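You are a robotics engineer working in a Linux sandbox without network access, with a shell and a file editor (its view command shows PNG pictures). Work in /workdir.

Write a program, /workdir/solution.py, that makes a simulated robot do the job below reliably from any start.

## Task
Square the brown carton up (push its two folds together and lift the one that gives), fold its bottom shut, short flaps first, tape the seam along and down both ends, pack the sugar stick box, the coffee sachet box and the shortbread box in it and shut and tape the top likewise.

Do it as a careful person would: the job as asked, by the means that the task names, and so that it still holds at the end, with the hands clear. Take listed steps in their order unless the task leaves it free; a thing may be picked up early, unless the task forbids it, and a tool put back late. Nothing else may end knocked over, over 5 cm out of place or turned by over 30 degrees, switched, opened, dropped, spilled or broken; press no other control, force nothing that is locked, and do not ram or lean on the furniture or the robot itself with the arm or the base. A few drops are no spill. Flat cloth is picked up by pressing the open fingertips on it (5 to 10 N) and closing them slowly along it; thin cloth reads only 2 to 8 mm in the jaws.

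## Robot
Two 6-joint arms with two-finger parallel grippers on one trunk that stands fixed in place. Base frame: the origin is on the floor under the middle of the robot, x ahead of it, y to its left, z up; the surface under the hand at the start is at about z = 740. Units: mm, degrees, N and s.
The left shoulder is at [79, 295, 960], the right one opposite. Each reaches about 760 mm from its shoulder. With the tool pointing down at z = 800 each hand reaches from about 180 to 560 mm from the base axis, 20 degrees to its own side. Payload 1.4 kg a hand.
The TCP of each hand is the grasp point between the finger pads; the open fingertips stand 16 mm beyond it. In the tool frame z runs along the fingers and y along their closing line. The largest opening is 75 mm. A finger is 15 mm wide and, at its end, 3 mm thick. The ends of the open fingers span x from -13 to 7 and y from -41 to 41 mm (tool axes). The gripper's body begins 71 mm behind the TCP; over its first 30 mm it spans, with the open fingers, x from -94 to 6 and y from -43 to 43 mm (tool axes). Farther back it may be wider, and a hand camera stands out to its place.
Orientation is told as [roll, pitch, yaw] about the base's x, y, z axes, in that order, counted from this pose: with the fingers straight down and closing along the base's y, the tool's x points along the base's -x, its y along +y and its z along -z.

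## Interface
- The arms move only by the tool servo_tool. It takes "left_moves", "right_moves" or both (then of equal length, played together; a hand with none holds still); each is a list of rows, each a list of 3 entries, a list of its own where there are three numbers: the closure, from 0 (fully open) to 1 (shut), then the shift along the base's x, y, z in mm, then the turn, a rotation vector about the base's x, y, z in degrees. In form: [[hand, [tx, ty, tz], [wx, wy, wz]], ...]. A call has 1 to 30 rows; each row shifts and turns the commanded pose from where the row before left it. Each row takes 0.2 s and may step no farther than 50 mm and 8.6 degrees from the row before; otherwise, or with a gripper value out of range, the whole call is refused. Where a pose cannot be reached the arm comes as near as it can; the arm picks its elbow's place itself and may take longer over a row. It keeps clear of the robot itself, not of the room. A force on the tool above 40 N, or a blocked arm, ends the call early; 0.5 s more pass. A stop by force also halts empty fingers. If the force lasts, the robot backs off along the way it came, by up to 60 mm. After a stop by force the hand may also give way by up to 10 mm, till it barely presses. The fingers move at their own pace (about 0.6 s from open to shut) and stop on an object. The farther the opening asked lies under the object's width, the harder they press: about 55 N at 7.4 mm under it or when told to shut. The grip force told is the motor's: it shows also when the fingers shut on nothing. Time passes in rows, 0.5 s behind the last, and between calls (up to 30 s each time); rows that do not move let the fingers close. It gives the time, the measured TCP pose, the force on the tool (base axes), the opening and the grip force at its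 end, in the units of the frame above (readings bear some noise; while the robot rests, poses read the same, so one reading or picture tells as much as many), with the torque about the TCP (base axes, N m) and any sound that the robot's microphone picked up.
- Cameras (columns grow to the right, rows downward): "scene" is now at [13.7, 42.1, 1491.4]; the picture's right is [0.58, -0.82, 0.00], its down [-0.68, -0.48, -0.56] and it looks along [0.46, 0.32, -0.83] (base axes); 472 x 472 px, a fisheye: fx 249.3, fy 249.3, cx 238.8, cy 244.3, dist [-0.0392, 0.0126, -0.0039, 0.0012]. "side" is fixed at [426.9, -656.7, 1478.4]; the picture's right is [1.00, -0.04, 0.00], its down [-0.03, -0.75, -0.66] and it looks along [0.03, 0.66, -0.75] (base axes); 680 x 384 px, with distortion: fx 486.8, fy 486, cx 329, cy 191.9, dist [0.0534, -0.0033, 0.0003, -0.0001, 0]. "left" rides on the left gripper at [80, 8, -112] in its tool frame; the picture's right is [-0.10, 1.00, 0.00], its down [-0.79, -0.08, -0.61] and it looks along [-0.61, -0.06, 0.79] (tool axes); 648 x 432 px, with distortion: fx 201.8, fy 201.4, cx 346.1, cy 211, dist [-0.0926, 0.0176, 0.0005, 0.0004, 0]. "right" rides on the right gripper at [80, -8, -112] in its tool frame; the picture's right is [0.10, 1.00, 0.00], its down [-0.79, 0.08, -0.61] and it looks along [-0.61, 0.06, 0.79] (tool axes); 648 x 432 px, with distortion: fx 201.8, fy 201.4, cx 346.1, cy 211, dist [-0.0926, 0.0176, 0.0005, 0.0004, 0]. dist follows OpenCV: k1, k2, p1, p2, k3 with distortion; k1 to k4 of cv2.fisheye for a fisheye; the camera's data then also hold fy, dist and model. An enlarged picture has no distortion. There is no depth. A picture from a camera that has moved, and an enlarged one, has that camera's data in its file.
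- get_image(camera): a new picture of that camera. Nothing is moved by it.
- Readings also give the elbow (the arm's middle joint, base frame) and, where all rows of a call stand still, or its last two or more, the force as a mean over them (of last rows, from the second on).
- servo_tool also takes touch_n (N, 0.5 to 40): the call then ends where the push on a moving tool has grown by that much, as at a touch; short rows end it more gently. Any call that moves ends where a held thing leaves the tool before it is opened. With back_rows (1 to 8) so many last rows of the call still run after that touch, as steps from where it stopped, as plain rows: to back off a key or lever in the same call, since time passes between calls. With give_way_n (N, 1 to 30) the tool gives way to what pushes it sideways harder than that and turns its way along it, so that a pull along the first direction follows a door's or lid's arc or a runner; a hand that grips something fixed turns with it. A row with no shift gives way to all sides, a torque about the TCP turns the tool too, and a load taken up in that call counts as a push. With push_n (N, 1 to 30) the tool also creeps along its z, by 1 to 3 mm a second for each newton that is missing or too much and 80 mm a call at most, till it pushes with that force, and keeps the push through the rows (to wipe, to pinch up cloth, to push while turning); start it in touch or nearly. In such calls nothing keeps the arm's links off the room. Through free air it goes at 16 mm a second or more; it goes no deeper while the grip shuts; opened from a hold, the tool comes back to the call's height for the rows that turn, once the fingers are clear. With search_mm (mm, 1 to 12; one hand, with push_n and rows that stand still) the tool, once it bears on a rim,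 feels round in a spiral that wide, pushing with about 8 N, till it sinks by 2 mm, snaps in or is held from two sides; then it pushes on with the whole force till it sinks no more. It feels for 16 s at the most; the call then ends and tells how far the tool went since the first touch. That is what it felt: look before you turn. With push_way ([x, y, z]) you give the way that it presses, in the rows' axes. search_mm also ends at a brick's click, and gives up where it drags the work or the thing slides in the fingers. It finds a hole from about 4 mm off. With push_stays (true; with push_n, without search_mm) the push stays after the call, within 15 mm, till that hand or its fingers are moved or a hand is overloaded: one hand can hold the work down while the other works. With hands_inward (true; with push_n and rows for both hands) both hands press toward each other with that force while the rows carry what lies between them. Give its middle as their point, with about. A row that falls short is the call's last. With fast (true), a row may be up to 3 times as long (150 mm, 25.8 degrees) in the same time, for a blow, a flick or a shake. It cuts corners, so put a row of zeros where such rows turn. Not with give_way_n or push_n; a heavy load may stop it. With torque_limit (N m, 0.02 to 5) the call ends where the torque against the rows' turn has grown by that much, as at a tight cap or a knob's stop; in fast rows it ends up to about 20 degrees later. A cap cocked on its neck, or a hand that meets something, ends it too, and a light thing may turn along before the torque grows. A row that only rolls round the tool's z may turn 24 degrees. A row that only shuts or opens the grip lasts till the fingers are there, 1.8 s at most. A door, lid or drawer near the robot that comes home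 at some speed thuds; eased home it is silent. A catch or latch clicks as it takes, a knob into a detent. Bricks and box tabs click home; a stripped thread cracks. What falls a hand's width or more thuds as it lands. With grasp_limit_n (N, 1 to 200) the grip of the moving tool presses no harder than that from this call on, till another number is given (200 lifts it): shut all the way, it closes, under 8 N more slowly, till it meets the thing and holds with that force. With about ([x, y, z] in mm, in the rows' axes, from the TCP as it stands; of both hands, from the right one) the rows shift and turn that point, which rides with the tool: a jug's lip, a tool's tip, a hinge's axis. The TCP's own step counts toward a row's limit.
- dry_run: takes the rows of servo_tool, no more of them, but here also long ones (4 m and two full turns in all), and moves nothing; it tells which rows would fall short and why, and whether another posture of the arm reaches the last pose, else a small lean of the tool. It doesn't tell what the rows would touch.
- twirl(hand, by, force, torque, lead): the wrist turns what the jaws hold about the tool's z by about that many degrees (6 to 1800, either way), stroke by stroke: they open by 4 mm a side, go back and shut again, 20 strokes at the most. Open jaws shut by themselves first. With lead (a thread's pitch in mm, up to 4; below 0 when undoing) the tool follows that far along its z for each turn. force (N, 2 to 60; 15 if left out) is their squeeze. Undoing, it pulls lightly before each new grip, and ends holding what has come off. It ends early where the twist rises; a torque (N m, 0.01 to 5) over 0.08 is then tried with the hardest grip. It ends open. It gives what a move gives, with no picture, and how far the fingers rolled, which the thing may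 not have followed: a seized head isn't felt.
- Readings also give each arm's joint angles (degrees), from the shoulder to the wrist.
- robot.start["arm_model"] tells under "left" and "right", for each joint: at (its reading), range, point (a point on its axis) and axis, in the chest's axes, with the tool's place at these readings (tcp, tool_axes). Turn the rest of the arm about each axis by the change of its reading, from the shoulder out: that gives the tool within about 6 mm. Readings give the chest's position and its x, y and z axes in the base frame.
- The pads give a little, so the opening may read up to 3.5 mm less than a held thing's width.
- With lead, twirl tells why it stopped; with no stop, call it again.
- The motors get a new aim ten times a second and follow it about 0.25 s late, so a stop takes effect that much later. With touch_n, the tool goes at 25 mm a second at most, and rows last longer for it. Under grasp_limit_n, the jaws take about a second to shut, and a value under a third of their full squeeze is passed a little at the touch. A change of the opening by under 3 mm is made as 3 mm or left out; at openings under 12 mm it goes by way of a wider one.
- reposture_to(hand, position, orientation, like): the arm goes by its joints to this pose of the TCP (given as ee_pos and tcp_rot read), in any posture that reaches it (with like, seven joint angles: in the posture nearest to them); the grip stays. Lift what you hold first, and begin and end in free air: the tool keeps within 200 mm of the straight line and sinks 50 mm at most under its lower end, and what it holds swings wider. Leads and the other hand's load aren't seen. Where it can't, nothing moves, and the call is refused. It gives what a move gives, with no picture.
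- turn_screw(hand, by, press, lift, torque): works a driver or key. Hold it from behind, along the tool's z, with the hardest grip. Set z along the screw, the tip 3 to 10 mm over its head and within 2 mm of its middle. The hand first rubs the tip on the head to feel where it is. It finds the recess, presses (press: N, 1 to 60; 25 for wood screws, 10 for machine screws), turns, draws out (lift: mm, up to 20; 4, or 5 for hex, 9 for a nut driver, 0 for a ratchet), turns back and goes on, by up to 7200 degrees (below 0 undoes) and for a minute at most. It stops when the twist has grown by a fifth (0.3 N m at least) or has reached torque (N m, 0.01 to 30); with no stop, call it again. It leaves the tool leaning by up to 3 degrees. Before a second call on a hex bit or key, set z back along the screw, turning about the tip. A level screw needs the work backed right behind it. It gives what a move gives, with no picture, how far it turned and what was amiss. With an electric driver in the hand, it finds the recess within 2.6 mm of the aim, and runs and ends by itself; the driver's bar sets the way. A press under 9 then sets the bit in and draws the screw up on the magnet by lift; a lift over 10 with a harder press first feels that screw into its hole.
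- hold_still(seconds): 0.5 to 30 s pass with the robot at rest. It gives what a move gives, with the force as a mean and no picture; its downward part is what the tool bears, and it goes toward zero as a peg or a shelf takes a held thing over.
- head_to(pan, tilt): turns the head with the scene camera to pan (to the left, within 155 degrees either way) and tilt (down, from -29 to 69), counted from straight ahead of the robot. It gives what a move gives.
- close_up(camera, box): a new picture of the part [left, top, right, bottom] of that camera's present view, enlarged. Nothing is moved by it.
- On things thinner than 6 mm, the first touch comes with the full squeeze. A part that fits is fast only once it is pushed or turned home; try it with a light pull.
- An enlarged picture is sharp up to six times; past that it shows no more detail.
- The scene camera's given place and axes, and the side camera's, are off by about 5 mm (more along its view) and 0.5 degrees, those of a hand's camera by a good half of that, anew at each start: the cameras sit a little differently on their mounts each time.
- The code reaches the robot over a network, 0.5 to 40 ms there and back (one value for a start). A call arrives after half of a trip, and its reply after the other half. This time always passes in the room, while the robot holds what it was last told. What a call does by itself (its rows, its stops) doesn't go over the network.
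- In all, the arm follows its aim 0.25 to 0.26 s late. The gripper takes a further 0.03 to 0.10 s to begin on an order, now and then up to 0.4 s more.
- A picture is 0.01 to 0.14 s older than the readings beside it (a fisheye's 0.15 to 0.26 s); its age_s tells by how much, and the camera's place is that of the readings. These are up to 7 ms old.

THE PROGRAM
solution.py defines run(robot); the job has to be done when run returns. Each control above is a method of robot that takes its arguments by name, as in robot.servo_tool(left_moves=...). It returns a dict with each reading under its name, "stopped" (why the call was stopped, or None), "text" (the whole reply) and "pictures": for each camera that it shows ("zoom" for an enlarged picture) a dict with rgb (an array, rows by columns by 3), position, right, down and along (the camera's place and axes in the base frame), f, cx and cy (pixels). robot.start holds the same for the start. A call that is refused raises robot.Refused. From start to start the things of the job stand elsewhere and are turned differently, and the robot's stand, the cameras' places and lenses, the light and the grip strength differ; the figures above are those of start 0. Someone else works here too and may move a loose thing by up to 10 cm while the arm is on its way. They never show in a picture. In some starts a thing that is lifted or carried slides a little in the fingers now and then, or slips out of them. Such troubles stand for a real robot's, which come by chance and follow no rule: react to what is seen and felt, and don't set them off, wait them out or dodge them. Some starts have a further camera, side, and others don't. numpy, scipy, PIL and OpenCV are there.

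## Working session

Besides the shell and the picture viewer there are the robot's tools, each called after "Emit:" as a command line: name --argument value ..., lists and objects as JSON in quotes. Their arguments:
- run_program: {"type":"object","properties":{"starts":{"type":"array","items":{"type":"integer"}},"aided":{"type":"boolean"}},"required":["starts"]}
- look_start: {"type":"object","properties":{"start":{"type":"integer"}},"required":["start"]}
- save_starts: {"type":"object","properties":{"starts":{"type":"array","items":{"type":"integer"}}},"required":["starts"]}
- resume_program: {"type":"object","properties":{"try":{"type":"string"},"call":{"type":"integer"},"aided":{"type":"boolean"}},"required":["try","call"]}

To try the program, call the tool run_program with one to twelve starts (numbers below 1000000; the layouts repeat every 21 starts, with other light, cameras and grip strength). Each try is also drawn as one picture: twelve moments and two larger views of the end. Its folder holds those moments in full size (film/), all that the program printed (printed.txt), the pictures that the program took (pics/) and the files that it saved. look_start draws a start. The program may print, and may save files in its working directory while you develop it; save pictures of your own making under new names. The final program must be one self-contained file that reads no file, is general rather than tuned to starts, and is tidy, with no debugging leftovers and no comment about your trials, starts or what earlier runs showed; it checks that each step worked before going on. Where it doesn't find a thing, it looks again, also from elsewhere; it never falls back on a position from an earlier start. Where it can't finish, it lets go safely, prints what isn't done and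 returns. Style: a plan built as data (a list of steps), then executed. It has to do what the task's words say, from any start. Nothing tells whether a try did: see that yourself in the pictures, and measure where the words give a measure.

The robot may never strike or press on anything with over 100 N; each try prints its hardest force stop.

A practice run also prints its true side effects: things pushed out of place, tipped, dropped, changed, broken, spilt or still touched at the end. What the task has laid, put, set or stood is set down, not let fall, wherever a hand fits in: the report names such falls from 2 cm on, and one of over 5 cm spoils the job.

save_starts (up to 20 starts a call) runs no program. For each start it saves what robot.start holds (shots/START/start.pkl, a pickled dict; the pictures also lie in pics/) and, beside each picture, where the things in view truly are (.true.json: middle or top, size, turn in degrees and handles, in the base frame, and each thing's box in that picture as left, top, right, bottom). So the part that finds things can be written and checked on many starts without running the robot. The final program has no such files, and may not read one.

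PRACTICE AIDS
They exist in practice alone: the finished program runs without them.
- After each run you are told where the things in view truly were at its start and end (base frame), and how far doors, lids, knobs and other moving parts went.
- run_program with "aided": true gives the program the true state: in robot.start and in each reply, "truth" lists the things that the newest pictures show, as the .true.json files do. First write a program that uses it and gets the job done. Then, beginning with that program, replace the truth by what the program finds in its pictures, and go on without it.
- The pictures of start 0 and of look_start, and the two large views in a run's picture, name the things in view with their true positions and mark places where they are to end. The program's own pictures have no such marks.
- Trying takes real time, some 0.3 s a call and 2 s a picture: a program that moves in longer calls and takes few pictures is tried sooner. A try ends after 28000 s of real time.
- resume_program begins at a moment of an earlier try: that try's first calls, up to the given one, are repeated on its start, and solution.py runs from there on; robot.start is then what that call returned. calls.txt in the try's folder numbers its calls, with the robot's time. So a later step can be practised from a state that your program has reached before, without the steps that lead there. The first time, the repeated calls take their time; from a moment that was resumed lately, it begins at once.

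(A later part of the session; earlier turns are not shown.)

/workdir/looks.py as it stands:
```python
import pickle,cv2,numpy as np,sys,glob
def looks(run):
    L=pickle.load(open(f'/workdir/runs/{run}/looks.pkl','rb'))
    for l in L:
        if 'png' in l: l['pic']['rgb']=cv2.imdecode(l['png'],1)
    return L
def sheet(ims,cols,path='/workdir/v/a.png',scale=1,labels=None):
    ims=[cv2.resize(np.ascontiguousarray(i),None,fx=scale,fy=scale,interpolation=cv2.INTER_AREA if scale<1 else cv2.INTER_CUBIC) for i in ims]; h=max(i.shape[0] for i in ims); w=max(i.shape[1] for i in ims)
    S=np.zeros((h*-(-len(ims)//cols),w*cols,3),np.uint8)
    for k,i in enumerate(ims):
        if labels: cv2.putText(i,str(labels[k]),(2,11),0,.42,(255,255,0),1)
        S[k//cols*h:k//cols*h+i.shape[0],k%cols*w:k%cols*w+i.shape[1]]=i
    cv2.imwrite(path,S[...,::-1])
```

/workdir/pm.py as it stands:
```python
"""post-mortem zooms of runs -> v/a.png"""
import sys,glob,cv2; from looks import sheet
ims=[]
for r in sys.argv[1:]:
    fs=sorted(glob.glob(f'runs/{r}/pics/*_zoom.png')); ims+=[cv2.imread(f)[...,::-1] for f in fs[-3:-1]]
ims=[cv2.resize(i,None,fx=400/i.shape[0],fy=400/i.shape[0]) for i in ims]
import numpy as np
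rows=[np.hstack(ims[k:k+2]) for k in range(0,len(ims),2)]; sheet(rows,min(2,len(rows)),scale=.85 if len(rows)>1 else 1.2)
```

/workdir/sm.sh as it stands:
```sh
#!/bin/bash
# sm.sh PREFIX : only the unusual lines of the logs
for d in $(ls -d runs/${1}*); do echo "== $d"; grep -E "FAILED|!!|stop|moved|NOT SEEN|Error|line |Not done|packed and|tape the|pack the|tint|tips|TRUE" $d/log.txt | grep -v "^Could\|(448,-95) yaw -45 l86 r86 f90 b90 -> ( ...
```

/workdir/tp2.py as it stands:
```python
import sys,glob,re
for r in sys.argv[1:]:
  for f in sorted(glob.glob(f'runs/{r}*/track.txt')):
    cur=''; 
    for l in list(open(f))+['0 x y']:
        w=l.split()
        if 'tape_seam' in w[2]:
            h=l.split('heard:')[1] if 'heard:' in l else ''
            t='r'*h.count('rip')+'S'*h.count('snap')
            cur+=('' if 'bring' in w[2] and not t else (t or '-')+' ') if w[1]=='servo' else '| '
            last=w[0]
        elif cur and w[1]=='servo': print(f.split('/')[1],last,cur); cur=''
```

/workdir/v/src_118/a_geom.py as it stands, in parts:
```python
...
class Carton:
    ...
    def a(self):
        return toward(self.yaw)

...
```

Emit:
run_program --starts '[3,4,5,10,11,12]' --aided true

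```text
start 3: the program ran to its end; ended at 1050 s after 485 calls; force stops 0; side effects: none; picture: runs/122_start3/film.png
truly, at the start (base frame, mm): brown carton middle [495.0, -15.0, 742.0], turned -90.0 degrees; sugar stick box middle [438.0, 166.0, 758.0], turned 31.0 degrees; brown carton inside top [450.0, -15.0, 828.0], turned -90.0 degrees; coffee sachet box middle [497.0, 315.0, 760.0], turned 73.0 degrees; shortbread box middle [648.0, 229.0, 757.0], turned 134.0 degrees; brown carton back bottom flap middle [401.0, -185.0, 752.0], turned to 0.0 degrees (shut 90.0, open 0.0); brown carton front bottom flap middle [401.0, -15.0, 742.0], turned to 0.0 degrees (shut 90.0, open 0.0); brown carton left bottom flap middle [405.0, 20.0, 749.0], turned to 0.0 degrees (shut 90.0, open 0.0); brown carton right bottom flap middle [405.0, -220.0, 745.0], turned to -0.0 degrees (shut 90.0, open 0.0); brown carton back wall middle [495.0, -185.0, 752.0], turned to 178.0 degrees (shut 90.0, open 0.0); brown carton left wall middle [495.0, 20.0, 749.0], turned to 2.0 degrees (shut 90.0, open 0.0); brown carton right wall middle [495.0, -220.0, 745.0], turned to 2.0 degrees (shut 90.0, open 0.0); brown carton back top flap middle [589.0, -185.0, 752.0], turned to 0.0 degrees (shut 90.0, open 0.0); brown carton front top flap middle [589.0, -15.0, 742.0], turned to 0.0 degrees (shut 90.0, open 0.0); brown carton left top flap middle [585.0, 20.0, 749.0], turned to 0.0 degrees (shut 90.0, open 0.0); brown carton right top flap middle [585.0, -220.0, 745.0], turned to -0.0 degrees (shut 90.0, open 0.0)
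truly, at the end (base frame, mm): brown carton middle [493.0, -10.0, 792.0], turned -37.0 degrees; sugar stick box middle [509.0, -78.0, 765.0], turned -40.0 degrees; brown carton inside top [441.0, -80.0, 748.0], turned -37.0 degrees; coffee sachet box middle [470.0, -140.0, 767.0], turned -41.0 degrees; shortbread box middle [467.0, -132.0, 804.0], turned 141.0 degrees; red tape gun middle [542.0, -471.0, 769.0], turned 8.0 degrees
truly, parts that move: brown carton back bottom flap turns from 90 (shut) to 0 (open) degrees: 0 at the start, -2.3 to 90.3 on the way, 90 at the end; brown carton front bottom flap turns from 90 (shut) to 0 (open) degrees: 0 at the start, -3.9 to 90.3 on the way, 90 at the end; brown carton left bottom flap turns from 90 (shut) to 0 (open) degrees: 0 at the start, 0 to 144.7 on the way, 89.7 at the end; brown carton right bottom flap turns from 90 (shut) to 0 (open) degrees: -0 at the start, -0 to 90.8 on the way, 89.7 at the end; brown carton back wall turns from 90 (shut) to 0 (open) degrees: 178 at the start, 45 to 178 on the way, 92 at the end; brown carton left wall turns from 90 (shut) to 0 (open) degrees: 2 at the start, 2 to 135 on the way, 88 at the end; brown carton right wall turns from 90 (shut) to 0 (open) degrees: 2 at the start, 2 to 135 on the way, 88 at the end; brown carton back top flap turns from 90 (shut) to 0 (open) degrees: 0 at the start, -5.1 to 90.3 on the way, 90.1 at the end
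0 troubles | The carton is packed and taped. | stops 0

start 4: the program ran to its end; ended at 1032 s after 632 calls; force stops 0; side effects: none; picture: runs/122_start4/film.png
truly, at the start (base frame, mm): brown carton middle [493.0, -203.0, 742.0], turned -102.0 degrees; sugar stick box middle [353.0, 84.0, 758.0], turned -157.0 degrees; brown carton inside top [449.0, -193.0, 828.0], turned -102.0 degrees; coffee sachet box middle [551.0, 236.0, 760.0], turned 145.0 degrees; shortbread box middle [474.0, 52.0, 757.0], turned -87.0 degrees; brown carton left bottom flap middle [412.0, -149.0, 749.0], turned to 0.0 degrees (shut 90.0, open 0.0); brown carton front bottom flap middle [401.0, -183.0, 742.0], turned to 0.0 degrees (shut 90.0, open 0.0); brown carton back bottom flap middle [365.0, -349.0, 752.0], turned to 0.0 degrees (shut 90.0, open 0.0); brown carton left wall middle [500.0, -168.0, 749.0], turned to 2.0 degrees (shut 90.0, open 0.0); brown carton right bottom flap middle [361.0, -384.0, 745.0], turned to -0.0 degrees (shut 90.0, open 0.0); brown carton back wall middle [457.0, -369.0, 752.0], turned to 178.0 degrees (shut 90.0, open 0.0); brown carton right wall middle [449.0, -403.0, 745.0], turned to 2.0 degrees (shut 90.0, open 0.0); brown carton left top flap middle [588.0, -188.0, 749.0], turned to 0.0 degrees (shut 90.0, open 0.0); brown carton front top flap middle [585.0, -223.0, 742.0], turned to 0.0 degrees (shut 90.0, open 0.0); brown carton back top flap middle [549.0, -389.0, 752.0], turned to 0.0 degrees (shut 90.0, open 0.0)
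truly, at the end (base frame, mm): brown carton middle [508.0, -6.0, 792.0], turned -47.0 degrees; sugar stick box middle [502.0, -68.0, 765.0], turned 132.0 degrees; brown carton inside top [444.0, -66.0, 748.0], turned -47.0 degrees; coffee sachet box middle [460.0, -123.0, 767.0], turned 134.0 degrees; shortbread box middle [527.0, 93.0, 757.0], turned -45.0 degrees; red tape gun middle [458.0, -420.0, 769.0], turned 53.0 degrees; brown carton back top flap middle [385.0, -129.0, 886.0], turned to 0.1 degrees (shut 90.0, open 0.0)
truly, parts that move: brown carton left bottom flap turns from 90 (shut) to 0 (open) degrees: 0 at the start, 0 to 151.2 on the way, 89.8 at the end; brown carton front bottom flap turns from 90 (shut) to 0 (open) degrees: 0 at the start, -3.8 to 90.3 on the way, 90 at the end; brown carton back bottom flap turns from 90 (shut) to 0 (open) degrees: 0 at the start, -3.7 to 90.3 on the way, 90 at the end; brown carton left wall turns from 90 (shut) to 0 (open) degrees: 2 at the start, 2 to 135 on the way, 87.9 at the end; brown carton right bottom flap turns from 90 (shut) to 0 (open) degrees: -0 at the start, -0 to 92.6 on the way, 89.7 at the end; brown carton back wall turns from 90 (shut) to 0 (open) degrees: 178 at the start, 45 to 178 on the way, 92.1 at the end; brown carton right wall turns from 90 (shut) to 0 (open) degrees: 2 at the start, 2 to 135 on the way, 87.9 at the end; brown carton left top flap turns from 90 (shut) to 0 (open) degrees: 0 at the start, 0 to 4.6 on the way, 1.3 at the end
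5 troubles | Not done: pack the shortbread box, lay the tape gu | stops 0

start 5: the program ran to its end; ended at 1265 s after 598 calls; force stops 0; side effects: none; picture: runs/122_start5/film.png
truly, at the start (base frame, mm): brown carton middle [473.0, -170.0, 742.0], turned -81.0 degrees; sugar stick box middle [483.0, 202.0, 758.0], turned -169.0 degrees; brown carton inside top [429.0, -177.0, 828.0], turned -81.0 degrees; coffee sachet box middle [754.0, 114.0, 760.0], turned 80.0 degrees; shortbread box middle [615.0, 42.0, 757.0], turned 88.0 degrees; brown carton left bottom flap middle [379.0, -149.0, 749.0], turned to 0.0 degrees (shut 90.0, open 0.0); brown carton front bottom flap middle [381.0, -184.0, 742.0], turned to 0.0 degrees (shut 90.0, open 0.0); brown carton left wall middle [468.0, -136.0, 749.0], turned to 2.0 degrees (shut 90.0, open 0.0); brown carton back bottom flap middle [406.0, -352.0, 752.0], turned to 0.0 degrees (shut 90.0, open 0.0); brown carton back wall middle [499.0, -338.0, 752.0], turned to 178.0 degrees (shut 90.0, open 0.0); brown carton left top flap middle [557.0, -122.0, 749.0], turned to 0.0 degrees (shut 90.0, open 0.0); brown carton front top flap middle [566.0, -157.0, 742.0], turned to 0.0 degrees (shut 90.0, open 0.0); brown carton back top flap middle [591.0, -325.0, 752.0], turned to 0.0 degrees (shut 90.0, open 0.0)
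truly, at the end (base frame, mm): brown carton middle [493.0, -8.0, 792.0], turned -35.0 degrees; sugar stick box middle [508.0, -74.0, 765.0], turned 147.0 degrees; brown carton inside top [444.0, -79.0, 748.0], turned -35.0 degrees; coffee sachet box middle [474.0, -135.0, 767.0], turned 148.0 degrees; shortbread box middle [474.0, -129.0, 804.0], turned 148.0 degrees; red tape gun middle [487.0, -431.0, 769.0], turned 56.0 degrees; brown carton back wall middle [400.0, -154.0, 792.0], turned to 92.2 degrees (shut 90.0, open 0.0); brown carton back top flap middle [424.0, -118.0, 843.0], turned to 90.1 degrees (shut 90.0, open 0.0)
truly, parts that move: brown carton left bottom flap turns from 90 (shut) to 0 (open) degrees: 0 at the start, 0 to 151.6 on the way, 89.7 at the end; brown carton front bottom flap turns from 90 (shut) to 0 (open) degrees: 0 at the start, -2.2 to 90.3 on the way, 90 at the end; brown carton left wall turns from 90 (shut) to 0 (open) degrees: 2 at the start, 2 to 135 on the way, 87.8 at the end; brown carton back bottom flap turns from 90 (shut) to 0 (open) degrees: 0 at the start, -5.7 to 90.3 on the way, 90 at the end; brown carton back wall turns from 90 (shut) to 0 (open) degrees: 178 at the start, 45 to 178 on the way, 92.2 at the end; brown carton left top flap turns from 90 (shut) to 0 (open) degrees: 0 at the start, 0 to 152.6 on the way, 92.9 at the end; brown carton front top flap turns from 90 (shut) to 0 (open) degrees: 0 at the start, -4.4 to 90.3 on the way, 90.2 at the end; brown carton back top flap turns from 90 (shut) to 0 (open) degrees: 0 at the start, -1 to 90.3 on the way, 90.1 at the end
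5 troubles | Not done: put the tape gun back. | stops 0

start 10: the program ran to its end; ended at 1256 s after 647 calls; force stops 3, the hardest at 40 N; side effects: none; picture: runs/122_start10/film.png
truly, at the start (base frame, mm): brown carton middle [451.0, -59.0, 742.0], turned -104.0 degrees; sugar stick box middle [338.0, 262.0, 758.0], turned 109.0 degrees; brown carton inside top [408.0, -48.0, 828.0], turned -104.0 degrees; coffee sachet box middle [448.0, 211.0, 760.0], turned -69.0 degrees; shortbread box middle [539.0, 277.0, 757.0], turned -91.0 degrees; brown carton front bottom flap middle [360.0, -36.0, 742.0], turned to 0.0 degrees (shut 90.0, open 0.0); brown carton back bottom flap middle [319.0, -201.0, 752.0], turned to 0.0 degrees (shut 90.0, open 0.0); brown carton left bottom flap middle [372.0, -3.0, 749.0], turned to 0.0 degrees (shut 90.0, open 0.0); brown carton back wall middle [410.0, -223.0, 752.0], turned to 178.0 degrees (shut 90.0, open 0.0); brown carton left wall middle [460.0, -24.0, 749.0], turned to 2.0 degrees (shut 90.0, open 0.0); brown carton front top flap middle [542.0, -81.0, 742.0], turned to 0.0 degrees (shut 90.0, open 0.0); brown carton left top flap middle [547.0, -46.0, 749.0], turned to 0.0 degrees (shut 90.0, open 0.0); brown carton back top flap middle [501.0, -246.0, 752.0], turned to 0.0 degrees (shut 90.0, open 0.0)
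truly, at the end (base frame, mm): brown carton middle [537.0, 39.0, 792.0], turned -21.0 degrees; sugar stick box middle [572.0, -13.0, 765.0], turned 160.0 degrees; brown carton inside top [506.0, -42.0, 748.0], turned -21.0 degrees; coffee sachet box middle [550.0, -69.0, 767.0], turned -21.0 degrees; shortbread box middle [566.0, -15.0, 800.0], turned -21.0 degrees; red tape gun middle [443.0, -420.0, 769.0], turned 58.0 degrees; brown carton back top flap middle [473.0, -121.0, 886.0], turned to 1.5 degrees (shut 90.0, open 0.0)
truly, parts that move: brown carton front bottom flap turns from 90 (shut) to 0 (open) degrees: 0 at the start, -1.9 to 90.4 on the way, 90 at the end; brown carton back bottom flap turns from 90 (shut) to 0 (open) degrees: 0 at the start, -2.2 to 90.3 on the way, 90 at the end; brown carton left bottom flap turns from 90 (shut) to 0 (open) degrees: 0 at the start, 0 to 153.7 on the way, 89.7 at the end; brown carton back wall turns from 90 (shut) to 0 (open) degrees: 178 at the start, 45 to 178 on the way, 89.7 at the end; brown carton left wall turns from 90 (shut) to 0 (open) degrees: 2 at the start, 2 to 135 on the way, 90.3 at the end; brown carton front top flap turns from 90 (shut) to 0 (open) degrees: 0 at the start, -2.8 to 9.1 on the way, 1.1 at the end; brown carton left top flap turns from 90 (shut) to 0 (open) degrees: 0 at the start, -17.5 to 22.4 on the way, 8.8 at the end; brown carton back top flap turns from 90 (shut) to 0 (open) degrees: 0 at the start, -7 to 2.8 on the way, 1.5 at the end
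8 troubles | Not done: fold the long top flaps, hold the top sh | stops 11

start 11: the program ran to its end; ended at 322 s after 160 calls; force stops 0; side effects: none; picture: runs/122_start11/film.png
truly, at the start (base frame, mm): brown carton middle [366.0, -137.0, 742.0], turned -88.0 degrees; sugar stick box middle [342.0, 131.0, 758.0], turned -89.0 degrees; brown carton inside top [321.0, -139.0, 828.0], turned -88.0 degrees; coffee sachet box middle [489.0, 90.0, 760.0], turned -80.0 degrees; shortbread box middle [533.0, 239.0, 757.0], turned -163.0 degrees; brown carton left wall middle [364.0, -102.0, 749.0], turned to 2.0 degrees (shut 90.0, open 0.0); brown carton front bottom flap middle [272.0, -141.0, 742.0], turned to 0.0 degrees (shut 90.0, open 0.0); brown carton left bottom flap middle [274.0, -106.0, 749.0], turned to 0.0 degrees (shut 90.0, open 0.0); brown carton front top flap middle [459.0, -133.0, 742.0], turned to 0.0 degrees (shut 90.0, open 0.0); brown carton left top flap middle [454.0, -98.0, 749.0], turned to 0.0 degrees (shut 90.0, open 0.0); brown carton back wall middle [373.0, -306.0, 752.0], turned to 178.0 degrees (shut 90.0, open 0.0); brown carton back bottom flap middle [279.0, -310.0, 752.0], turned to 0.0 degrees (shut 90.0, open 0.0); brown carton back top flap middle [467.0, -303.0, 752.0], turned to 0.0 degrees (shut 90.0, open 0.0); red tape gun middle [540.0, -490.0, 769.0], turned 9.0 degrees
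truly, at the end (base frame, mm): brown carton middle [498.0, -109.0, 876.0], turned 16.0 degrees; sugar stick box middle [342.0, 131.0, 758.0], turned -89.0 degrees; brown carton inside top [474.0, -25.0, 921.0], turned 16.0 degrees; coffee sachet box middle [538.0, 152.0, 760.0], turned -29.0 degrees; shortbread box middle [533.0, 239.0, 757.0], turned -164.0 degrees; red tape gun middle [458.0, -422.0, 769.0], turned 55.0 degrees
truly, parts that move: brown carton left wall turns from 90 (shut) to 0 (open) degrees: 2 at the start, 2 to 135 on the way, 78.1 at the end; brown carton front bottom flap turns from 90 (shut) to 0 (open) degrees: 0 at the start, 0 to 0.1 on the way, 0.1 at the end; brown carton left bottom flap turns from 90 (shut) to 0 (open) degrees: 0 at the start, -4.7 to 0 on the way, -1.3 at the end; brown carton front top flap turns from 90 (shut) to 0 (open) degrees: 0 at the start, 0 to 5.3 on the way, 1 at the end; brown carton left top flap turns from 90 (shut) to 0 (open) degrees: 0 at the start, 0 to 3.3 on the way, 0.6 at the end; brown carton back wall turns from 90 (shut) to 0 (open) degrees: 178 at the start, 45 to 178 on the way, 101.9 at the end; brown carton back bottom flap turns from 90 (shut) to 0 (open) degrees: 0 at the start, -8.3 to 11.1 on the way, -1 at the end; brown carton back top flap turns from 90 (shut) to 0 (open) degrees: 0 at the start, -0.2 to 1.4 on the way, 1.2 at the end
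5 troubles | Not done: fold the left bottom flap, fold the righ | stops 0

start 12: the program ran to its end; ended at 490 s after 257 calls; force stops 0; side effects: none; picture: runs/122_start12/film.png
truly, at the start (base frame, mm): sugar stick box middle [373.0, 221.0, 758.0], turned -7.0 degrees; brown carton inside top [450.0, -15.0, 828.0], turned -90.0 degrees; coffee sachet box middle [495.0, 245.0, 760.0], turned -90.0 degrees; shortbread box middle [629.0, 278.0, 757.0], turned 153.0 degrees; brown carton back bottom flap middle [401.0, -185.0, 752.0], turned to 0.0 degrees (shut 90.0, open 0.0); brown carton front bottom flap middle [401.0, -15.0, 742.0], turned to 0.0 degrees (shut 90.0, open 0.0); brown carton left bottom flap middle [405.0, 20.0, 749.0], turned to 0.0 degrees (shut 90.0, open 0.0); brown carton right bottom flap middle [405.0, -220.0, 745.0], turned to -0.0 degrees (shut 90.0, open 0.0); brown carton back wall middle [495.0, -185.0, 752.0], turned to 178.0 degrees (shut 90.0, open 0.0); brown carton left wall middle [495.0, 20.0, 749.0], turned to 2.0 degrees (shut 90.0, open 0.0); brown carton right wall middle [495.0, -220.0, 745.0], turned to 2.0 degrees (shut 90.0, open 0.0); brown carton back top flap middle [589.0, -185.0, 752.0], turned to 0.0 degrees (shut 90.0, open 0.0); brown carton front top flap middle [589.0, -15.0, 742.0], turned to 0.0 degrees (shut 90.0, open 0.0); brown carton left top flap middle [585.0, 20.0, 749.0], turned to 0.0 degrees (shut 90.0, open 0.0); brown carton right top flap middle [585.0, -220.0, 745.0], turned to -0.0 degrees (shut 90.0, open 0.0)
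truly, at the end (base frame, mm): brown carton middle [450.0, -173.0, 876.0], turned -13.0 degrees; sugar stick box middle [373.0, 221.0, 758.0], turned -7.0 degrees; brown carton inside top [469.0, -89.0, 921.0], turned -13.0 degrees; coffee sachet box middle [495.0, 245.0, 760.0], turned -90.0 degrees; shortbread box middle [629.0, 278.0, 757.0], turned 153.0 degrees; red tape gun middle [454.0, -426.0, 769.0], turned 60.0 degrees; brown carton front bottom flap middle [450.0, -172.0, 970.0], turned to 2.0 degrees (shut 90.0, open 0.0); brown carton front top flap middle [450.0, -173.0, 783.0], turned to 0.0 degrees (shut 90.0, open 0.0)
truly, parts that move: brown carton back bottom flap turns from 90 (shut) to 0 (open) degrees: 0 at the start, -4.6 to 90.3 on the way, 49.1 at the end; brown carton front bottom flap turns from 90 (shut) to 0 (open) degrees: 0 at the start, -13.4 to 30.8 on the way, 2 at the end; brown carton left bottom flap turns from 90 (shut) to 0 (open) degrees: 0 at the start, 0 to 147.6 on the way, 89.3 at the end; brown carton right bottom flap turns from 90 (shut) to 0 (open) degrees: -0 at the start, -0.5 to 129.3 on the way, 88.8 at the end; brown carton back wall turns from 90 (shut) to 0 (open) degrees: 178 at the start, 45 to 178 on the way, 92.2 at the end; brown carton left wall turns from 90 (shut) to 0 (open) degrees: 2 at the start, 2 to 135 on the way, 87.8 at the end; brown carton right wall turns from 90 (shut) to 0 (open) degrees: 2 at the start, 2 to 135 on the way, 87.8 at the end; brown carton back top flap turns from 90 (shut) to 0 (open) degrees: 0 at the start, -2.5 to 6.6 on the way, 0.5 at the end
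6 troubles | Not done: hold the bottom shut, take the tape gun  | stops 0
```

```bash
cd /workdir; ./sm.sh 122; python3 tp2.py 122
```

```text
== runs/122_start10
 see 48 carton (418,-81) yaw -80 tip 90 al 99 TRUE (418,-74) yaw -80 tip 90 al 94 
 stop 135 stopped in row 4 (right hand): the force on the tool passed its limit at 40 N (the readings are from after the
 tips 4.2 4.4
FAILED tape the bottom: the tape gun is held back | 172 (444,-79) yaw -34 l92 r90 f90 b90
 stop 177 a pose was out of reach
 stop 178 stopped in row 1 (right hand): the force on the tool passed its limit at 40 N (the readings are from after the
FAILED lay the tape gun ready: the right hand has not got the gun | 192 (450,-84) yaw -33 l92 r89 f53 b53
 stop 197 a pose was out of reach
 tips -3.3 -3.1
11 #312 t=625 tape the bottom: (456,-98) yaw -29 l92 r90 f90 b90 rrrrrrrrrrrrrrrrrr snap
 tintmin 15
 stop 336 a pose was out of reach
 see 364 carton (436,-68) yaw -43 TRUE (444,-68) yaw -44 
16 #365 t=757 pack the sugar stick box: (444,-68) yaw -44 [55.3 40.2 -27.4] yaw 1 tilt 1 
 see 366 carton (436,-68) yaw -42 TRUE (444,-68) yaw -44 
 see 371 goods cof [1.5 -15.1 0.6] cof moved [-10 54.3]
 see 377 carton (436,-68) yaw -43 TRUE (444,-68) yaw -44 
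 see 386 carton (436,-68) yaw -43 TRUE (444,-68) yaw -44 
17 #387 t=801 pack the coffee sachet box: (444,-68) yaw -44 [51.7 -28.3 -26.4] yaw 1 tilt 1 
 see 388 carton (436,-68) yaw -43 TRUE (444,-68) yaw -44 
 see 397 carton (436,-68) yaw -43 TRUE (444,-68) yaw -44 
 see 407 carton (436,-70) yaw -43 TRUE (442,-70) yaw -44 
18 #408 t=843 pack the shortbread box: (442,-70) yaw -44 [51.7 -28.7 12.2] yaw -0 tilt 1 
 see 410 carton (436,-70) yaw -43 TRUE (442,-70) yaw -44 
 see 413 carton (436,-70) yaw -43 TRUE (442,-70) yaw -44 
 stop 429 stopped in row 2 (left hand): the arm was blocked (arm near the other arm); the commanded pose is now the meas
 stop 430 stopped in row 9 (left hand): the arm was blocked (arm near the other arm); the commanded pose is now the meas
 !! 430 ['push_flap:1124', 'fold_left_flap:1543'] stopped in row 9 (left hand): the arm was blocked (arm near 
FAILED fold the left top flap: stopped in row 9 (left hand): the arm was blocked (arm near the other arm); the commanded pose is now the measured one | 430 (454,-88) yaw 
 see 498 carton moved (440,-80) yaw -42 l86 r86 f37 -> (490,-107) yaw -53 l86 r86 f37 TRUE (493,-108) yaw -54 l9 r60
 stop 517 stopped in row 12 (left hand): the held thing left the tool; the commanded pose is now the measured one
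 !! 518 ['bend:1103', 'crease:1108'] the held thing has left the fingers
FAILED fold the long top flaps: the held thing has left the fingers | 518 (470,-109) yaw -37 l8 r60 f2
FAILED fold the long top flaps: the flap is stuck | 544 (484,-70) yaw -27 l13 r60 f2 b2
 stop 571 stopped in row 4 (right hand): the force on the tool passed its limit at 40 N (the readings are from after the
FAILED fold the long top flaps: the flap is stuck | 573 (498,-52) yaw -23 l13 r60 f2 b2
 see 583 carton moved (440,-80) yaw -35 l86 r86 f90 -> (484,-67) yaw -22 l86 r86 f90 TRUE (490,-66) yaw -24 l9 r60
 see 585 carton (484,-66) yaw -22 l86 r86 f90 TRUE (490,-66) yaw -24 l9 r60
 stop 606 stopped in row 14 (left hand): the held thing left the tool; the commanded pose is now the measured one
 !! 607 ['bend:1103', 'crease:1108'] the held thing has left the fingers
FAILED fold the long top flaps: the held thing has left the fingers | 607 (505,-38) yaw -18 l9 r60
 see 618 carton moved (440,-80) yaw -35 l86 r86 f90 -> (499,-40) yaw -16 l86 r86 f90
 see 620 carton (499,-39) yaw -16 l86 r86 f90 TRUE (505,-38) yaw -18 l9 r60
 stop 635 stopped in row 11 (left hand): the held thing left the tool; the commanded pose is now the measured one
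 !! 636 ['bend:1103', 'crease:1108'] the held thing has left the fingers
FAILED fold the long top flaps: the held thing has left the fingers | 636 (505,-42) yaw -21 l9 r60
Not done: fold the long top flaps, hold the top shut, take the tape gun to the top, tape the top, lay the tape gun beside the top, see that the top is taped, put the tape
== runs/122_start11
FAILED fold the left bottom flap: the left hand has not got the flap (jaws at 33.3 mm) | 86 (484,-54) yaw -20 al 75 b9
FAILED fold the left bottom flap: the left hand has not got the flap (jaws at 33.3 mm) | 101 (490,-46) yaw -12 al 75 b10
FAILED fold the left bottom flap: the left hand has not got the flap (jaws at 33.3 mm) | 117 (494,-36) yaw -3 al 75 b10
FAILED fold the left bottom flap: the left hand has not got the flap (jaws at 33.3 mm) | 133 (494,-26) yaw 6 al 75 b10
FAILED fold the left bottom flap: the left hand has not got the flap (jaws at 33.3 mm) | 149 (494,-17) yaw 14 al 76 b11
Not done: fold the left bottom flap, fold the right bottom flap, fold the long bottom flaps, hold the bottom shut, take the tape gun to the bottom, tape the bottom, lay t
== runs/122_start12
 see 50 carton (442,-78) yaw -79 tip 90 al 101 TRUE (436,-68) yaw -79 tip 90 al 94 
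 see 127 carton moved (440,-80) yaw -42 l86 r86 f37 -> (436,-173) yaw -50 l86 r86 f37 TRUE (429,-168) yaw -45 tip -15 l89 r73 f15 b-2
 see 129 carton (436,-173) yaw -50 l86 r86 f37 TRUE (429,-168) yaw -45 tip -15 l89 r73 f15 b-2
FAILED hold the bottom shut: the flap is stuck | 157 (415,-110) yaw -40 l89 r128 f-13 b50
 tips -9.0 -10.5
 see 203 carton moved (409,-125) yaw -37 l86 r86 f90 b90 -> (471,-91) yaw -14 l86 r86 f90 b90 TRUE (472,-89) yaw -13 l89 r89 f2 b49
 !! 204 ['lift_gun:1658', 'f:1941'] the right hand cannot reach [640 -141 1128]
FAILED take the tape gun to the bottom: the right hand cannot reach [640 -141 1128] | 204 (472,-89) yaw -13 l89 r89 f2 b49
FAILED hold the bottom shut: the right hand cannot reach [514 -190 1012] | 221 (472,-89) yaw -13 l89 r89 f2 b49
FAILED hold the bottom shut: the right hand cannot reach [514 -190 1012] | 230 (472,-89) yaw -13 l89 r89 f2 b49
FAILED hold the bottom shut: the right hand cannot reach [514 -190 1012] | 239 (472,-89) yaw -13 l89 r89 f2 b49
FAILED hold the bottom shut: the right hand cannot reach [514 -191 1012] | 248 (472,-89) yaw -13 l89 r89 f2 b49
Not done: hold the bottom shut, take the tape gun to the bottom, tape the bottom, lay the tape gun beside the bottom, see that the bottom is taped, tip the carton over, s
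== runs/122_start3
 see 75 carton (449,-78) yaw -83 tip 90 al 103 TRUE (444,-66) yaw -83 tip 90 al 94 
 tips 2.3 4.1
11 #232 t=507 tape the bottom: (433,-94) yaw -39 l90 r90 f90 b90 rrrrrrrrrrrrrrrrrrr snap
 tintmin 13
16 #286 t=637 pack the sugar stick box: (444,-65) yaw -45 [51.5 39.6 -27.8] yaw -1 tilt 0 
17 #307 t=678 pack the coffee sachet box: (444,-66) yaw -45 [58.8 -31.9 -25.8] yaw -1 tilt 0 
18 #328 t=719 pack the shortbread box: (446,-69) yaw -45 [51.1 -26.9 11.2] yaw -0 tilt 0 
 tips 2.2 4.1
25 #467 t=1014 tape the top: (443,-82) yaw -37 l90 r90 f90 b90 r snapr snapr snaprrrrrrrrrrrrrrrrr snapr snap
 tintmin 13
The carton is packed and taped.
== runs/122_start4
 see 84 carton (447,-134) yaw -83 tip 90 al 101 TRUE (446,-124) yaw -83 tip 90 al 94 
 tips 7.5 8.7
11 #242 t=525 tape the bottom: (436,-89) yaw -38 l92 r90 f90 b90 rrrrrrrrrrrrrrrrrrr snap
 tintmin 13
16 #297 t=658 pack the sugar stick box: (446,-68) yaw -47 [38.2 40.3 -27.8] yaw -1 tilt 0 
17 #318 t=699 pack the coffee sachet box: (446,-68) yaw -47 [49.8 -28 -25.8] yaw 1 tilt 0 
FAILED pack the shortbread box: the left hand has not got the shortbread box | 331 (446,-68) yaw -47 
 see 342 goods NOT SEEN
 see 345 goods NOT SEEN
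 see 351 goods NOT SEEN
 see 354 goods NOT SEEN
 see 361 goods NOT SEEN
 see 365 goods NOT SEEN
 see 372 goods NOT SEEN
 see 376 goods NOT SEEN
 see 383 goods NOT SEEN
 see 387 goods NOT SEEN
 see 394 goods NOT SEEN
 see 398 goods NOT SEEN
FAILED pack the shortbread box: the thing does not stay in its place | 404 (446,-68) yaw -47 
 see 415 goods NOT SEEN
 see 418 goods NOT SEEN
 see 424 goods NOT SEEN
 see 427 goods NOT SEEN
 see 434 goods NOT SEEN
 see 438 goods NOT SEEN
 see 445 goods NOT SEEN
 see 449 goods NOT SEEN
 see 456 goods NOT SEEN
 see 460 goods NOT SEEN
 see 467 goods NOT SEEN
 see 471 goods NOT SEEN
FAILED pack the shortbread box: the thing does not stay in its place | 477 (446,-68) yaw -47 
 see 488 goods NOT SEEN
 see 491 goods NOT SEEN
 see 497 goods NOT SEEN
 see 500 goods NOT SEEN
 see 507 goods NOT SEEN
 see 511 goods NOT SEEN
 see 518 goods NOT SEEN
 see 522 goods NOT SEEN
 see 529 goods NOT SEEN
 see 533 goods NOT SEEN
 see 540 goods NOT SEEN
 see 544 goods NOT SEEN
FAILED pack the shortbread box: the thing does not stay in its place | 550 (446,-68) yaw -47 
 see 561 goods NOT SEEN
 see 564 goods NOT SEEN
 see 570 goods NOT SEEN
 see 573 goods NOT SEEN
 see 580 goods NOT SEEN
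 see 584 goods NOT SEEN
 see 591 goods NOT SEEN
 see 595 goods NOT SEEN
 see 602 goods NOT SEEN
 see 606 goods NOT SEEN
 see 613 goods NOT SEEN
 see 617 goods NOT SEEN
FAILED pack the shortbread box: the thing does not stay in its place | 623 (446,-68) yaw -47 
Not done: pack the shortbread box, lay the tape gun ready, fold the left top flap, fold the right top flap, fold the long top flaps, hold the top shut, take the tape gun 
== runs/122_start5
 see 33 goods sho moved [-86.7 63.9]
 see 41 goods cof moved [-133.3 64.7]
 tips 7.6 7.2
11 #249 t=562 tape the bottom: (449,-88) yaw -33 l91 r90 f90 b90 rrrrrrrrrrrrrrrrrrrr snap
 tintmin 13
16 #303 t=700 pack the sugar stick box: (444,-68) yaw -41 [47.1 40.3 -27.8] yaw 2 tilt 0 
17 #339 t=769 pack the coffee sachet box: (444,-68) yaw -41 [53.8 -29 -25.8] yaw 2 tilt 0 
18 #361 t=810 pack the shortbread box: (444,-68) yaw -41 [49.9 -24.5 11.2] yaw 3 tilt 0 
 tips 7.4 7.2
25 #500 t=1110 tape the top: (446,-81) yaw -35 l93 r90 f90 b90 rrrrrrrrrrrrrrrrrrrr snapr snap
 tintmin 13
 !! 514 ['leave_gun:1517', 'move_gun:1501'] the right hand cannot reach [588 -623 849]
FAILED put the tape gun back: the right hand cannot reach [588 -623 849] | 514 (446,-81) yaw -35 l93 r90 f90 b90
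 !! 532 ['leave_gun:1517', 'move_gun:1501'] the right hand cannot reach [588 -623 849]
FAILED put the tape gun back: the right hand cannot reach [588 -623 849] | 532 (446,-81) yaw -35 l93 r90 f90 b90
 !! 550 ['leave_gun:1517', 'move_gun:1501'] the right hand cannot reach [588 -623 849]
FAILED put the tape gun back: the right hand cannot reach [588 -623 849] | 550 (446,-81) yaw -35 l93 r90 f90 b90
 !! 568 ['leave_gun:1517', 'move_gun:1501'] the right hand cannot reach [588 -623 849]
FAILED put the tape gun back: the right hand cannot reach [588 -623 849] | 568 (446,-81) yaw -35 l93 r90 f90 b90
 !! 586 ['leave_gun:1517', 'move_gun:1501'] the right hand cannot reach [588 -623 849]
FAILED put the tape gun back: the right hand cannot reach [588 -623 849] | 586 (446,-81) yaw -35 l93 r90 f90 b90
Not done: put the tape gun back.
122_start10 311 - - - - - - - - - - - - r - r r r r r - - rr - rrrr - rrr - r r r S - - 
122_start3 231 r - - - r rr r r - - rr - rrrrr - rrr r - r r S - - 
122_start3 466 r rS rS - rS rr - - - rr - rrrr r rrr r r r rrS S - - 
122_start4 241 r - - r r - r r - - rrr - rrrr - rrr r r r r S - - 
122_start5 248 r r r r r r - - r rr - rrr r rrr r r r r S - - 
122_start5 499 r r r - rr r - - r rr - rrr r rrr r r r r rSS - - 
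```

```bash
cd /workdir; cat > tk.sh <<'EOF'
#!/bin/bash
# tk.sh RUN a b [all]: track lines
awk -F'|' -v a=$2 -v b=$3 -v all=$4 '{split($1,w," "); if(w[1]>=a&&w[1]<=b){ if(all=="") print $1"|"$2"|"$4; else print $1"|"$3"|"$4}}' runs/$1/track.txt | sed 's/servo //;s/travel<travel/tr/;s/close look<look<//;s/  */ /g' | cut -c1-200
EOF
chmod +x tk.sh; ./tk.sh 122_start11 62 90; ./tk.sh 122_start12 100 130; python3 pm.py 122_start11
```

```text
62 tr<approach | (396,-98) yaw -80 tip 90 al 94 | l[222,-28,932]75 r[262,-521,980]75
63 carton | (396,-98) yaw -80 tip 90 al 94 | l[222,-28,932]75 r[262,-521,980]75
64 hook_flap<stand_up | (482,-118) yaw -93 tip 66 al 72 | l[420,-52,1054]75 r[262,-521,980]75
65 shut_on_flap<hook_flap<stand_up | (483,-117) yaw -92 tip 63 dz -7 al 73 b-8 | l[407,-56,1038]4 r[262,-521,980]75
66 stand_up | (488,-92) yaw -42 roll 5 dz 11 al 76 | l[472,11,1024]3 r[262,-521,980]75
67 stand_up | (488,-98) yaw -42 roll 3 dz 4 al 76 l-5 b3 | l[475,6,1015]3 r[262,-521,980]75
68 leave_flap<stand_up | (476,-61) yaw -29 al 79 l-2 | l[422,53,1043]33 r[262,-520,980]75
69 tr<park | (477,-61) yaw -29 al 79 l-2 | l[261,523,981]75 r[262,-520,980]75
70 carton | (477,-61) yaw -29 al 79 l-2? | l[261,523,981]75 r[262,-520,980]75
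71 gun | (477,-61) yaw -29 al 79 l-2? | l[261,523,981]75 r[262,-520,980]75
72 gun | (477,-61) yaw -29 al 79 l-2? | l[261,523,981]75 r[262,-520,980]75
73 tr<approach | (477,-61) yaw -29 al 79 l-2? | l[261,523,981]75 r[447,-519,833]75
74 gun | (477,-61) yaw -29 al 79 l-2? | l[261,523,981]75 r[447,-519,833]75
75 take_gun<move_gun<lay_gun_ready | (477,-61) yaw -29 al 79 l-2? | l[261,523,981]75 r[496,-511,771]75
76 take_gun<move_gun<lay_gun_ready | (477,-61) yaw -29 al 79 l-2? | l[261,523,981]75 r[497,-511,771]22
77 move_gun<lay_gun_ready | (477,-61) yaw -29 al 79 l-2? | l[261,523,981]75 r[446,-472,773]22
78 leave_gun<move_gun<lay_gun_ready | (477,-61) yaw -29 al 79 l-2? | l[261,523,981]75 r[443,-471,845]60
79 tr<park | (477,-61) yaw -29 al 79 l-2? | l[261,523,981]75 r[262,-522,979]75
80 gun | (477,-61) yaw -29 al 79 l-2? | l[261,523,981]75 r[262,-522,979]75
81 carton | (477,-61) yaw -29 al 79 l-2? | l[261,523,981]75 r[262,-522,979]75
82 tr<approach | (477,-61) yaw -29 al 79 | l[367,77,1319]75 r[261,-522,979]75
83 tr<approach | (477,-61) yaw -29 al 79 | l[448,52,1038]75 r[261,-522,979]75
84 carton | (477,-61) yaw -29 al 79 | l[448,52,1038]75 r[261,-522,979]75
85 take_flap<take_handle<fold_left_flap | (477,-61) yaw -29 al 79 | l[500,21,997]75 r[261,-522,979]75
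86 shut_on_flap<take_flap<take_handle | (484,-54) yaw -20 al 75 b9 | l[500,20,998]33 r[261,-522,979]75
87 get_i post_mortem | (484,-54) yaw -20 al 75 b9 | l[500,20,998]33 r[261,-522,979]75
88 close post_mortem | (484,-54) yaw -20 al 75 b9 | l[500,20,998]33 r[261,-522,979]75
89 get_i post_mortem | (484,-54) yaw -20 al 75 b9 | l[500,20,998]33 r[261,-522,979]75
90 close post_mortem | (484,-54) yaw -20 al 75 b9 | l[500,20,998]33 r[261,-522,979]75
100 take_flap<fold_right_flap | (436,-88) yaw -39 tip -3 l89 r21 | l[305,-75,992]75 r[519,-141,990]3
101 shut_on_flap<take_flap<fold_right_flap | (438,-88) yaw -39 tip -2 l89 r21 | l[309,-74,995]3 r[519,-141,990]3
102 bend<fold_right_flap | (436,-90) yaw -41 tip -3 l89 r10 | l[308,-74,995]3 r[526,-152,991]3
103 leave_flap<fold_right_flap | (436,-92) yaw -41 tip -2 l89 r10 f2 | l[308,-74,995]3 r[495,-173,1028]34
104 tr<fold_right_flap | (435,-94) yaw -41 tip -2 l89 r10 f2 | l[308,-74,994]3 r[580,-141,1176]0
105 tr<fold_right_flap | (435,-94) yaw -41 tip -2 l89 r10 f2 | l[308,-75,994]3 r[585,-156,1010]0
106 push_flap<fold_right_flap | (435,-94) yaw -41 tip -2 l89 r10 f2 | l[308,-75,994]3 r[569,-140,1004]0
107 push_flap<fold_right_flap | (435,-95) yaw -42 tip -2 l89 r15 f2 | l[309,-75,994]3 r[562,-135,1002]0
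108 push_flap<fold_right_flap | (435,-95) yaw -41 tip -2 l89 r29 | l[307,-77,994]3 r[547,-120,995]0
109 push_flap<fold_right_flap | (434,-96) yaw -42 tip -2 l89 r35 | l[306,-77,994]3 r[541,-115,992]0
110 push_flap<fold_right_flap | (434,-95) yaw -41 tip -2 l89 r42 | l[306,-77,994]3 r[534,-109,986]0
111 push_flap<fold_right_flap | (434,-95) yaw -41 tip -2 l89 r48 | l[307,-77,994]3 r[532,-106,981]0
112 push_flap<fold_right_flap | (434,-95) yaw -41 tip -2 l89 r52 | l[306,-77,994]3 r[529,-104,978]0
113 push_flap<fold_right_flap | (434,-95) yaw -41 tip -2 l89 r53 | l[306,-77,994]3 r[528,-103,977]0
114 push_flap<fold_right_flap | (434,-95) yaw -42 tip -2 l89 r60 | l[306,-76,993]3 r[526,-101,971]0
115 push_flap<fold_right_flap | (434,-95) yaw -42 tip -2 l89 r62 | l[306,-76,993]3 r[525,-100,971]0
116 push_flap<fold_right_flap | (434,-95) yaw -42 tip -2 l89 r62 | l[306,-76,993]3 r[524,-100,970]0
117 push_flap<fold_right_flap | (430,-96) yaw -43 l89 r97 f3 | l[304,-76,990]3 r[515,-99,942]0
118 push_flap<fold_right_flap | (431,-96) yaw -43 l89 r129 f4 | l[305,-75,990]3 r[486,-104,895]0
119 push_flap<fold_right_flap | (434,-100) yaw -43 l89 r115 f4 | l[304,-75,990]3 r[476,-104,891]0
120 hold_ wait<fold_right_flap | (434,-100) yaw -43 l89 r114 f4 | l[305,-75,990]3 r[475,-104,891]0
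121 bend<fold_right_flap | (437,-99) yaw -44 tip -3 l89 r110 f29 | l[332,-50,983]3 r[473,-102,890]0
122 fold_right_flap | (450,-104) yaw -43 tip -7 roll 3 dz 5 l89 r80 f26 | l[339,-50,991]3 r[513,-88,1029]0
123 bend<crease<fold_right_flap | (443,-136) yaw -43 tip -33 roll 12 dz 15 l89 r81 f30 | l[365,-33,997]3 r[513,-88,1029]0
124 hold_ wait<crease<fold_right_flap | (442,-136) yaw -43 tip -34 roll 12 dz 16 l89 r82 f31 | l[365,-33,996]3 r[513,-88,1028]0
125 bend<crease<fold_right_flap | (429,-149) yaw -46 tip -27 roll 9 dz 10 l89 r73 f16 | l[340,-57,1014]3 r[513,-88,1028]0
126 leave_flap<crease<fold_right_flap | (429,-168) yaw -45 tip -15 l89 r73 f15 b-2 | l[294,10,1002]34 r[513,-88,1028]0
127 carton | (429,-168) yaw -45 tip -15 l89 r73 f15 b-2 | l[294,10,1002]34 r[513,-88,1028]0
128 tr<approach | (429,-168) yaw -45 tip -15 l89 r73 f15 b-2 | l[388,11,1020]75 r[513,-88,1028]0
129 carton | (429,-168) yaw -45 tip -15 l89 r73 f15 b-2 | l[388,11,1020]75 r[513,-88,1028]0
130 take_flap<fold_long_flaps | (429,-168) yaw -45 tip -15 l89 r73 f15 b-2 | l[436,-36,991]75 r[513,-88,1028]0
```

View /workdir/runs/122_start11/film.png

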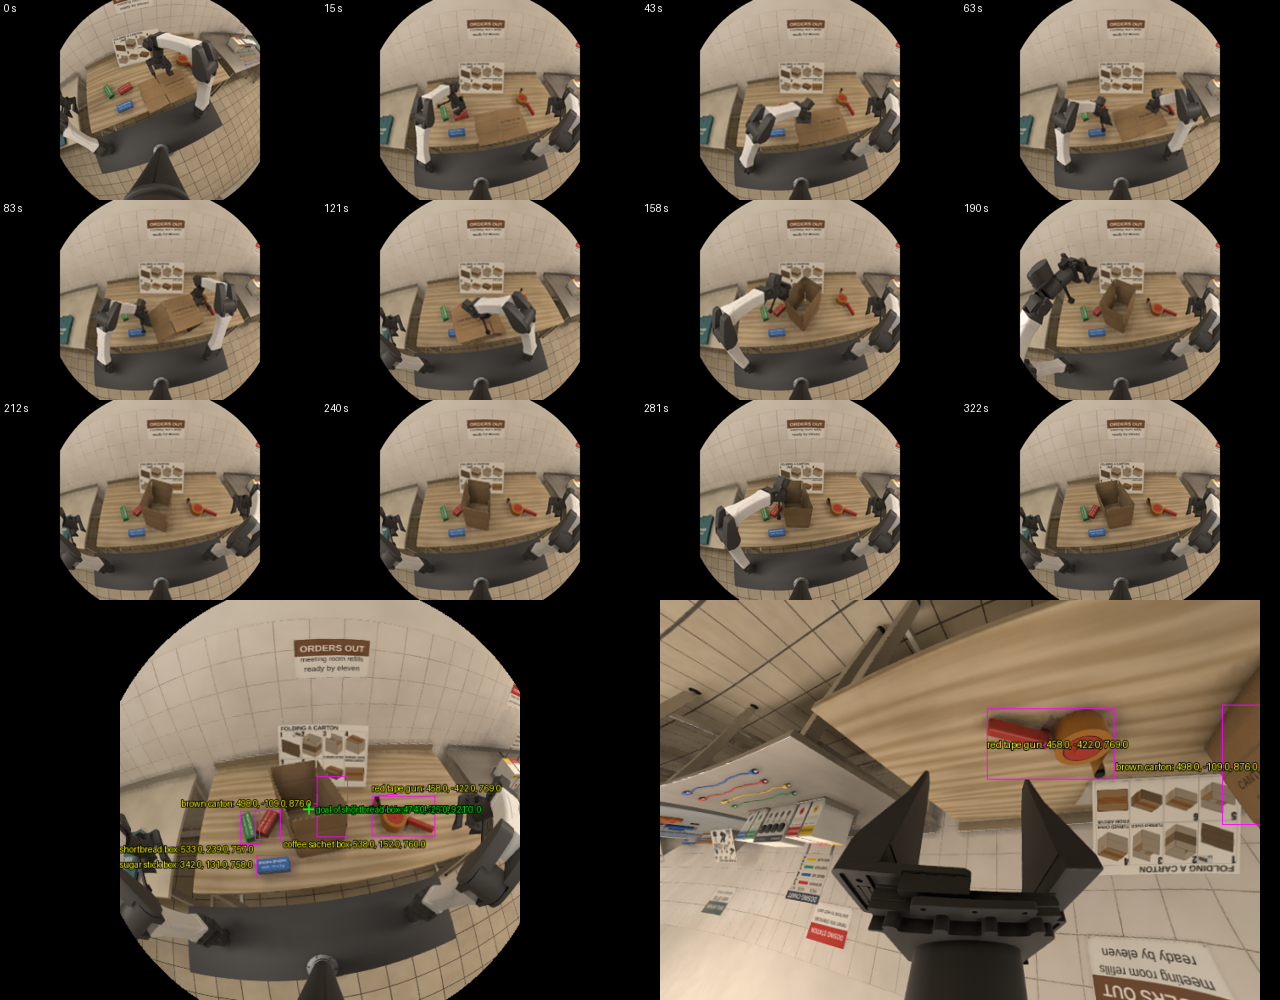

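```bash
cd /workdir; ls runs/122_start11/pics | grep png | tr '\n' ' '; python3 v/e1.py 122_start11:63:70:84
```

```text
000_left.png 000_right.png 000_scene.png 000_side.png 005_scene.png 006_zoom.png 007_zoom.png 008_zoom.png 009_zoom.png 010_zoom.png 011_zoom.png 012_zoom.png 013_zoom.png 014_zoom.png 017_zoom.png 031_zoom.png 032_zoom.png 033_zoom.png 038_zoom.png 044_zoom.png 045_zoom.png 049_zoom.png 074_zoom.png 075_zoom.png 076_zoom.png 080_zoom.png 090_zoom.png 091_zoom.png 092_zoom.png 094_zoom.png 101_zoom.png 102_zoom.png 106_zoom.png 110_scene.png 111_zoom.png 112_side.png 113_zoom.png 120_zoom.png 124_zoom.png 127_scene.png 128_zoom.png 129_side.png 130_zoom.png 138_zoom.png 141_zoom.png 145_scene.png 146_zoom.png 147_side.png 148_zoom.png 155_zoom.png 159_zoom.png 162_scene.png 163_zoom.png 164_side.png 165_zoom.png 172_zoom.png 176_zoom.png 179_scene.png 180_zoom.png 181_side.png 182_zoom.png 189_zoom.png == 122_start11
63 carton (398,-97) yaw -80 tip 90 al 96 true (396,-98) yaw -80 tip 90 al 94  0.6s
70 carton (473,-58) yaw -28 al 78 true (409,-110) yaw -80 tip 90 dz 67 al 94  0.6s
84 carton (473,-58) yaw -28 al 78 true (477,-61) yaw -29 al 79  0.5s
```

```bash
cd /workdir; python3 - <<'EOF'
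import cv2,numpy as np
from looks import sheet
ims=[cv2.imread(f'runs/122_start11/pics/{n}_zoom.png')[...,::-1] for n in ('111','113','148','182')]
ims=[cv2.resize(i,None,fx=380/i.shape[0],fy=380/i.shape[0]) for i in ims]
cv2.imwrite('v/a.png',np.hstack(ims[:3])[...,::-1])
EOF
```

```text
(no output)
```

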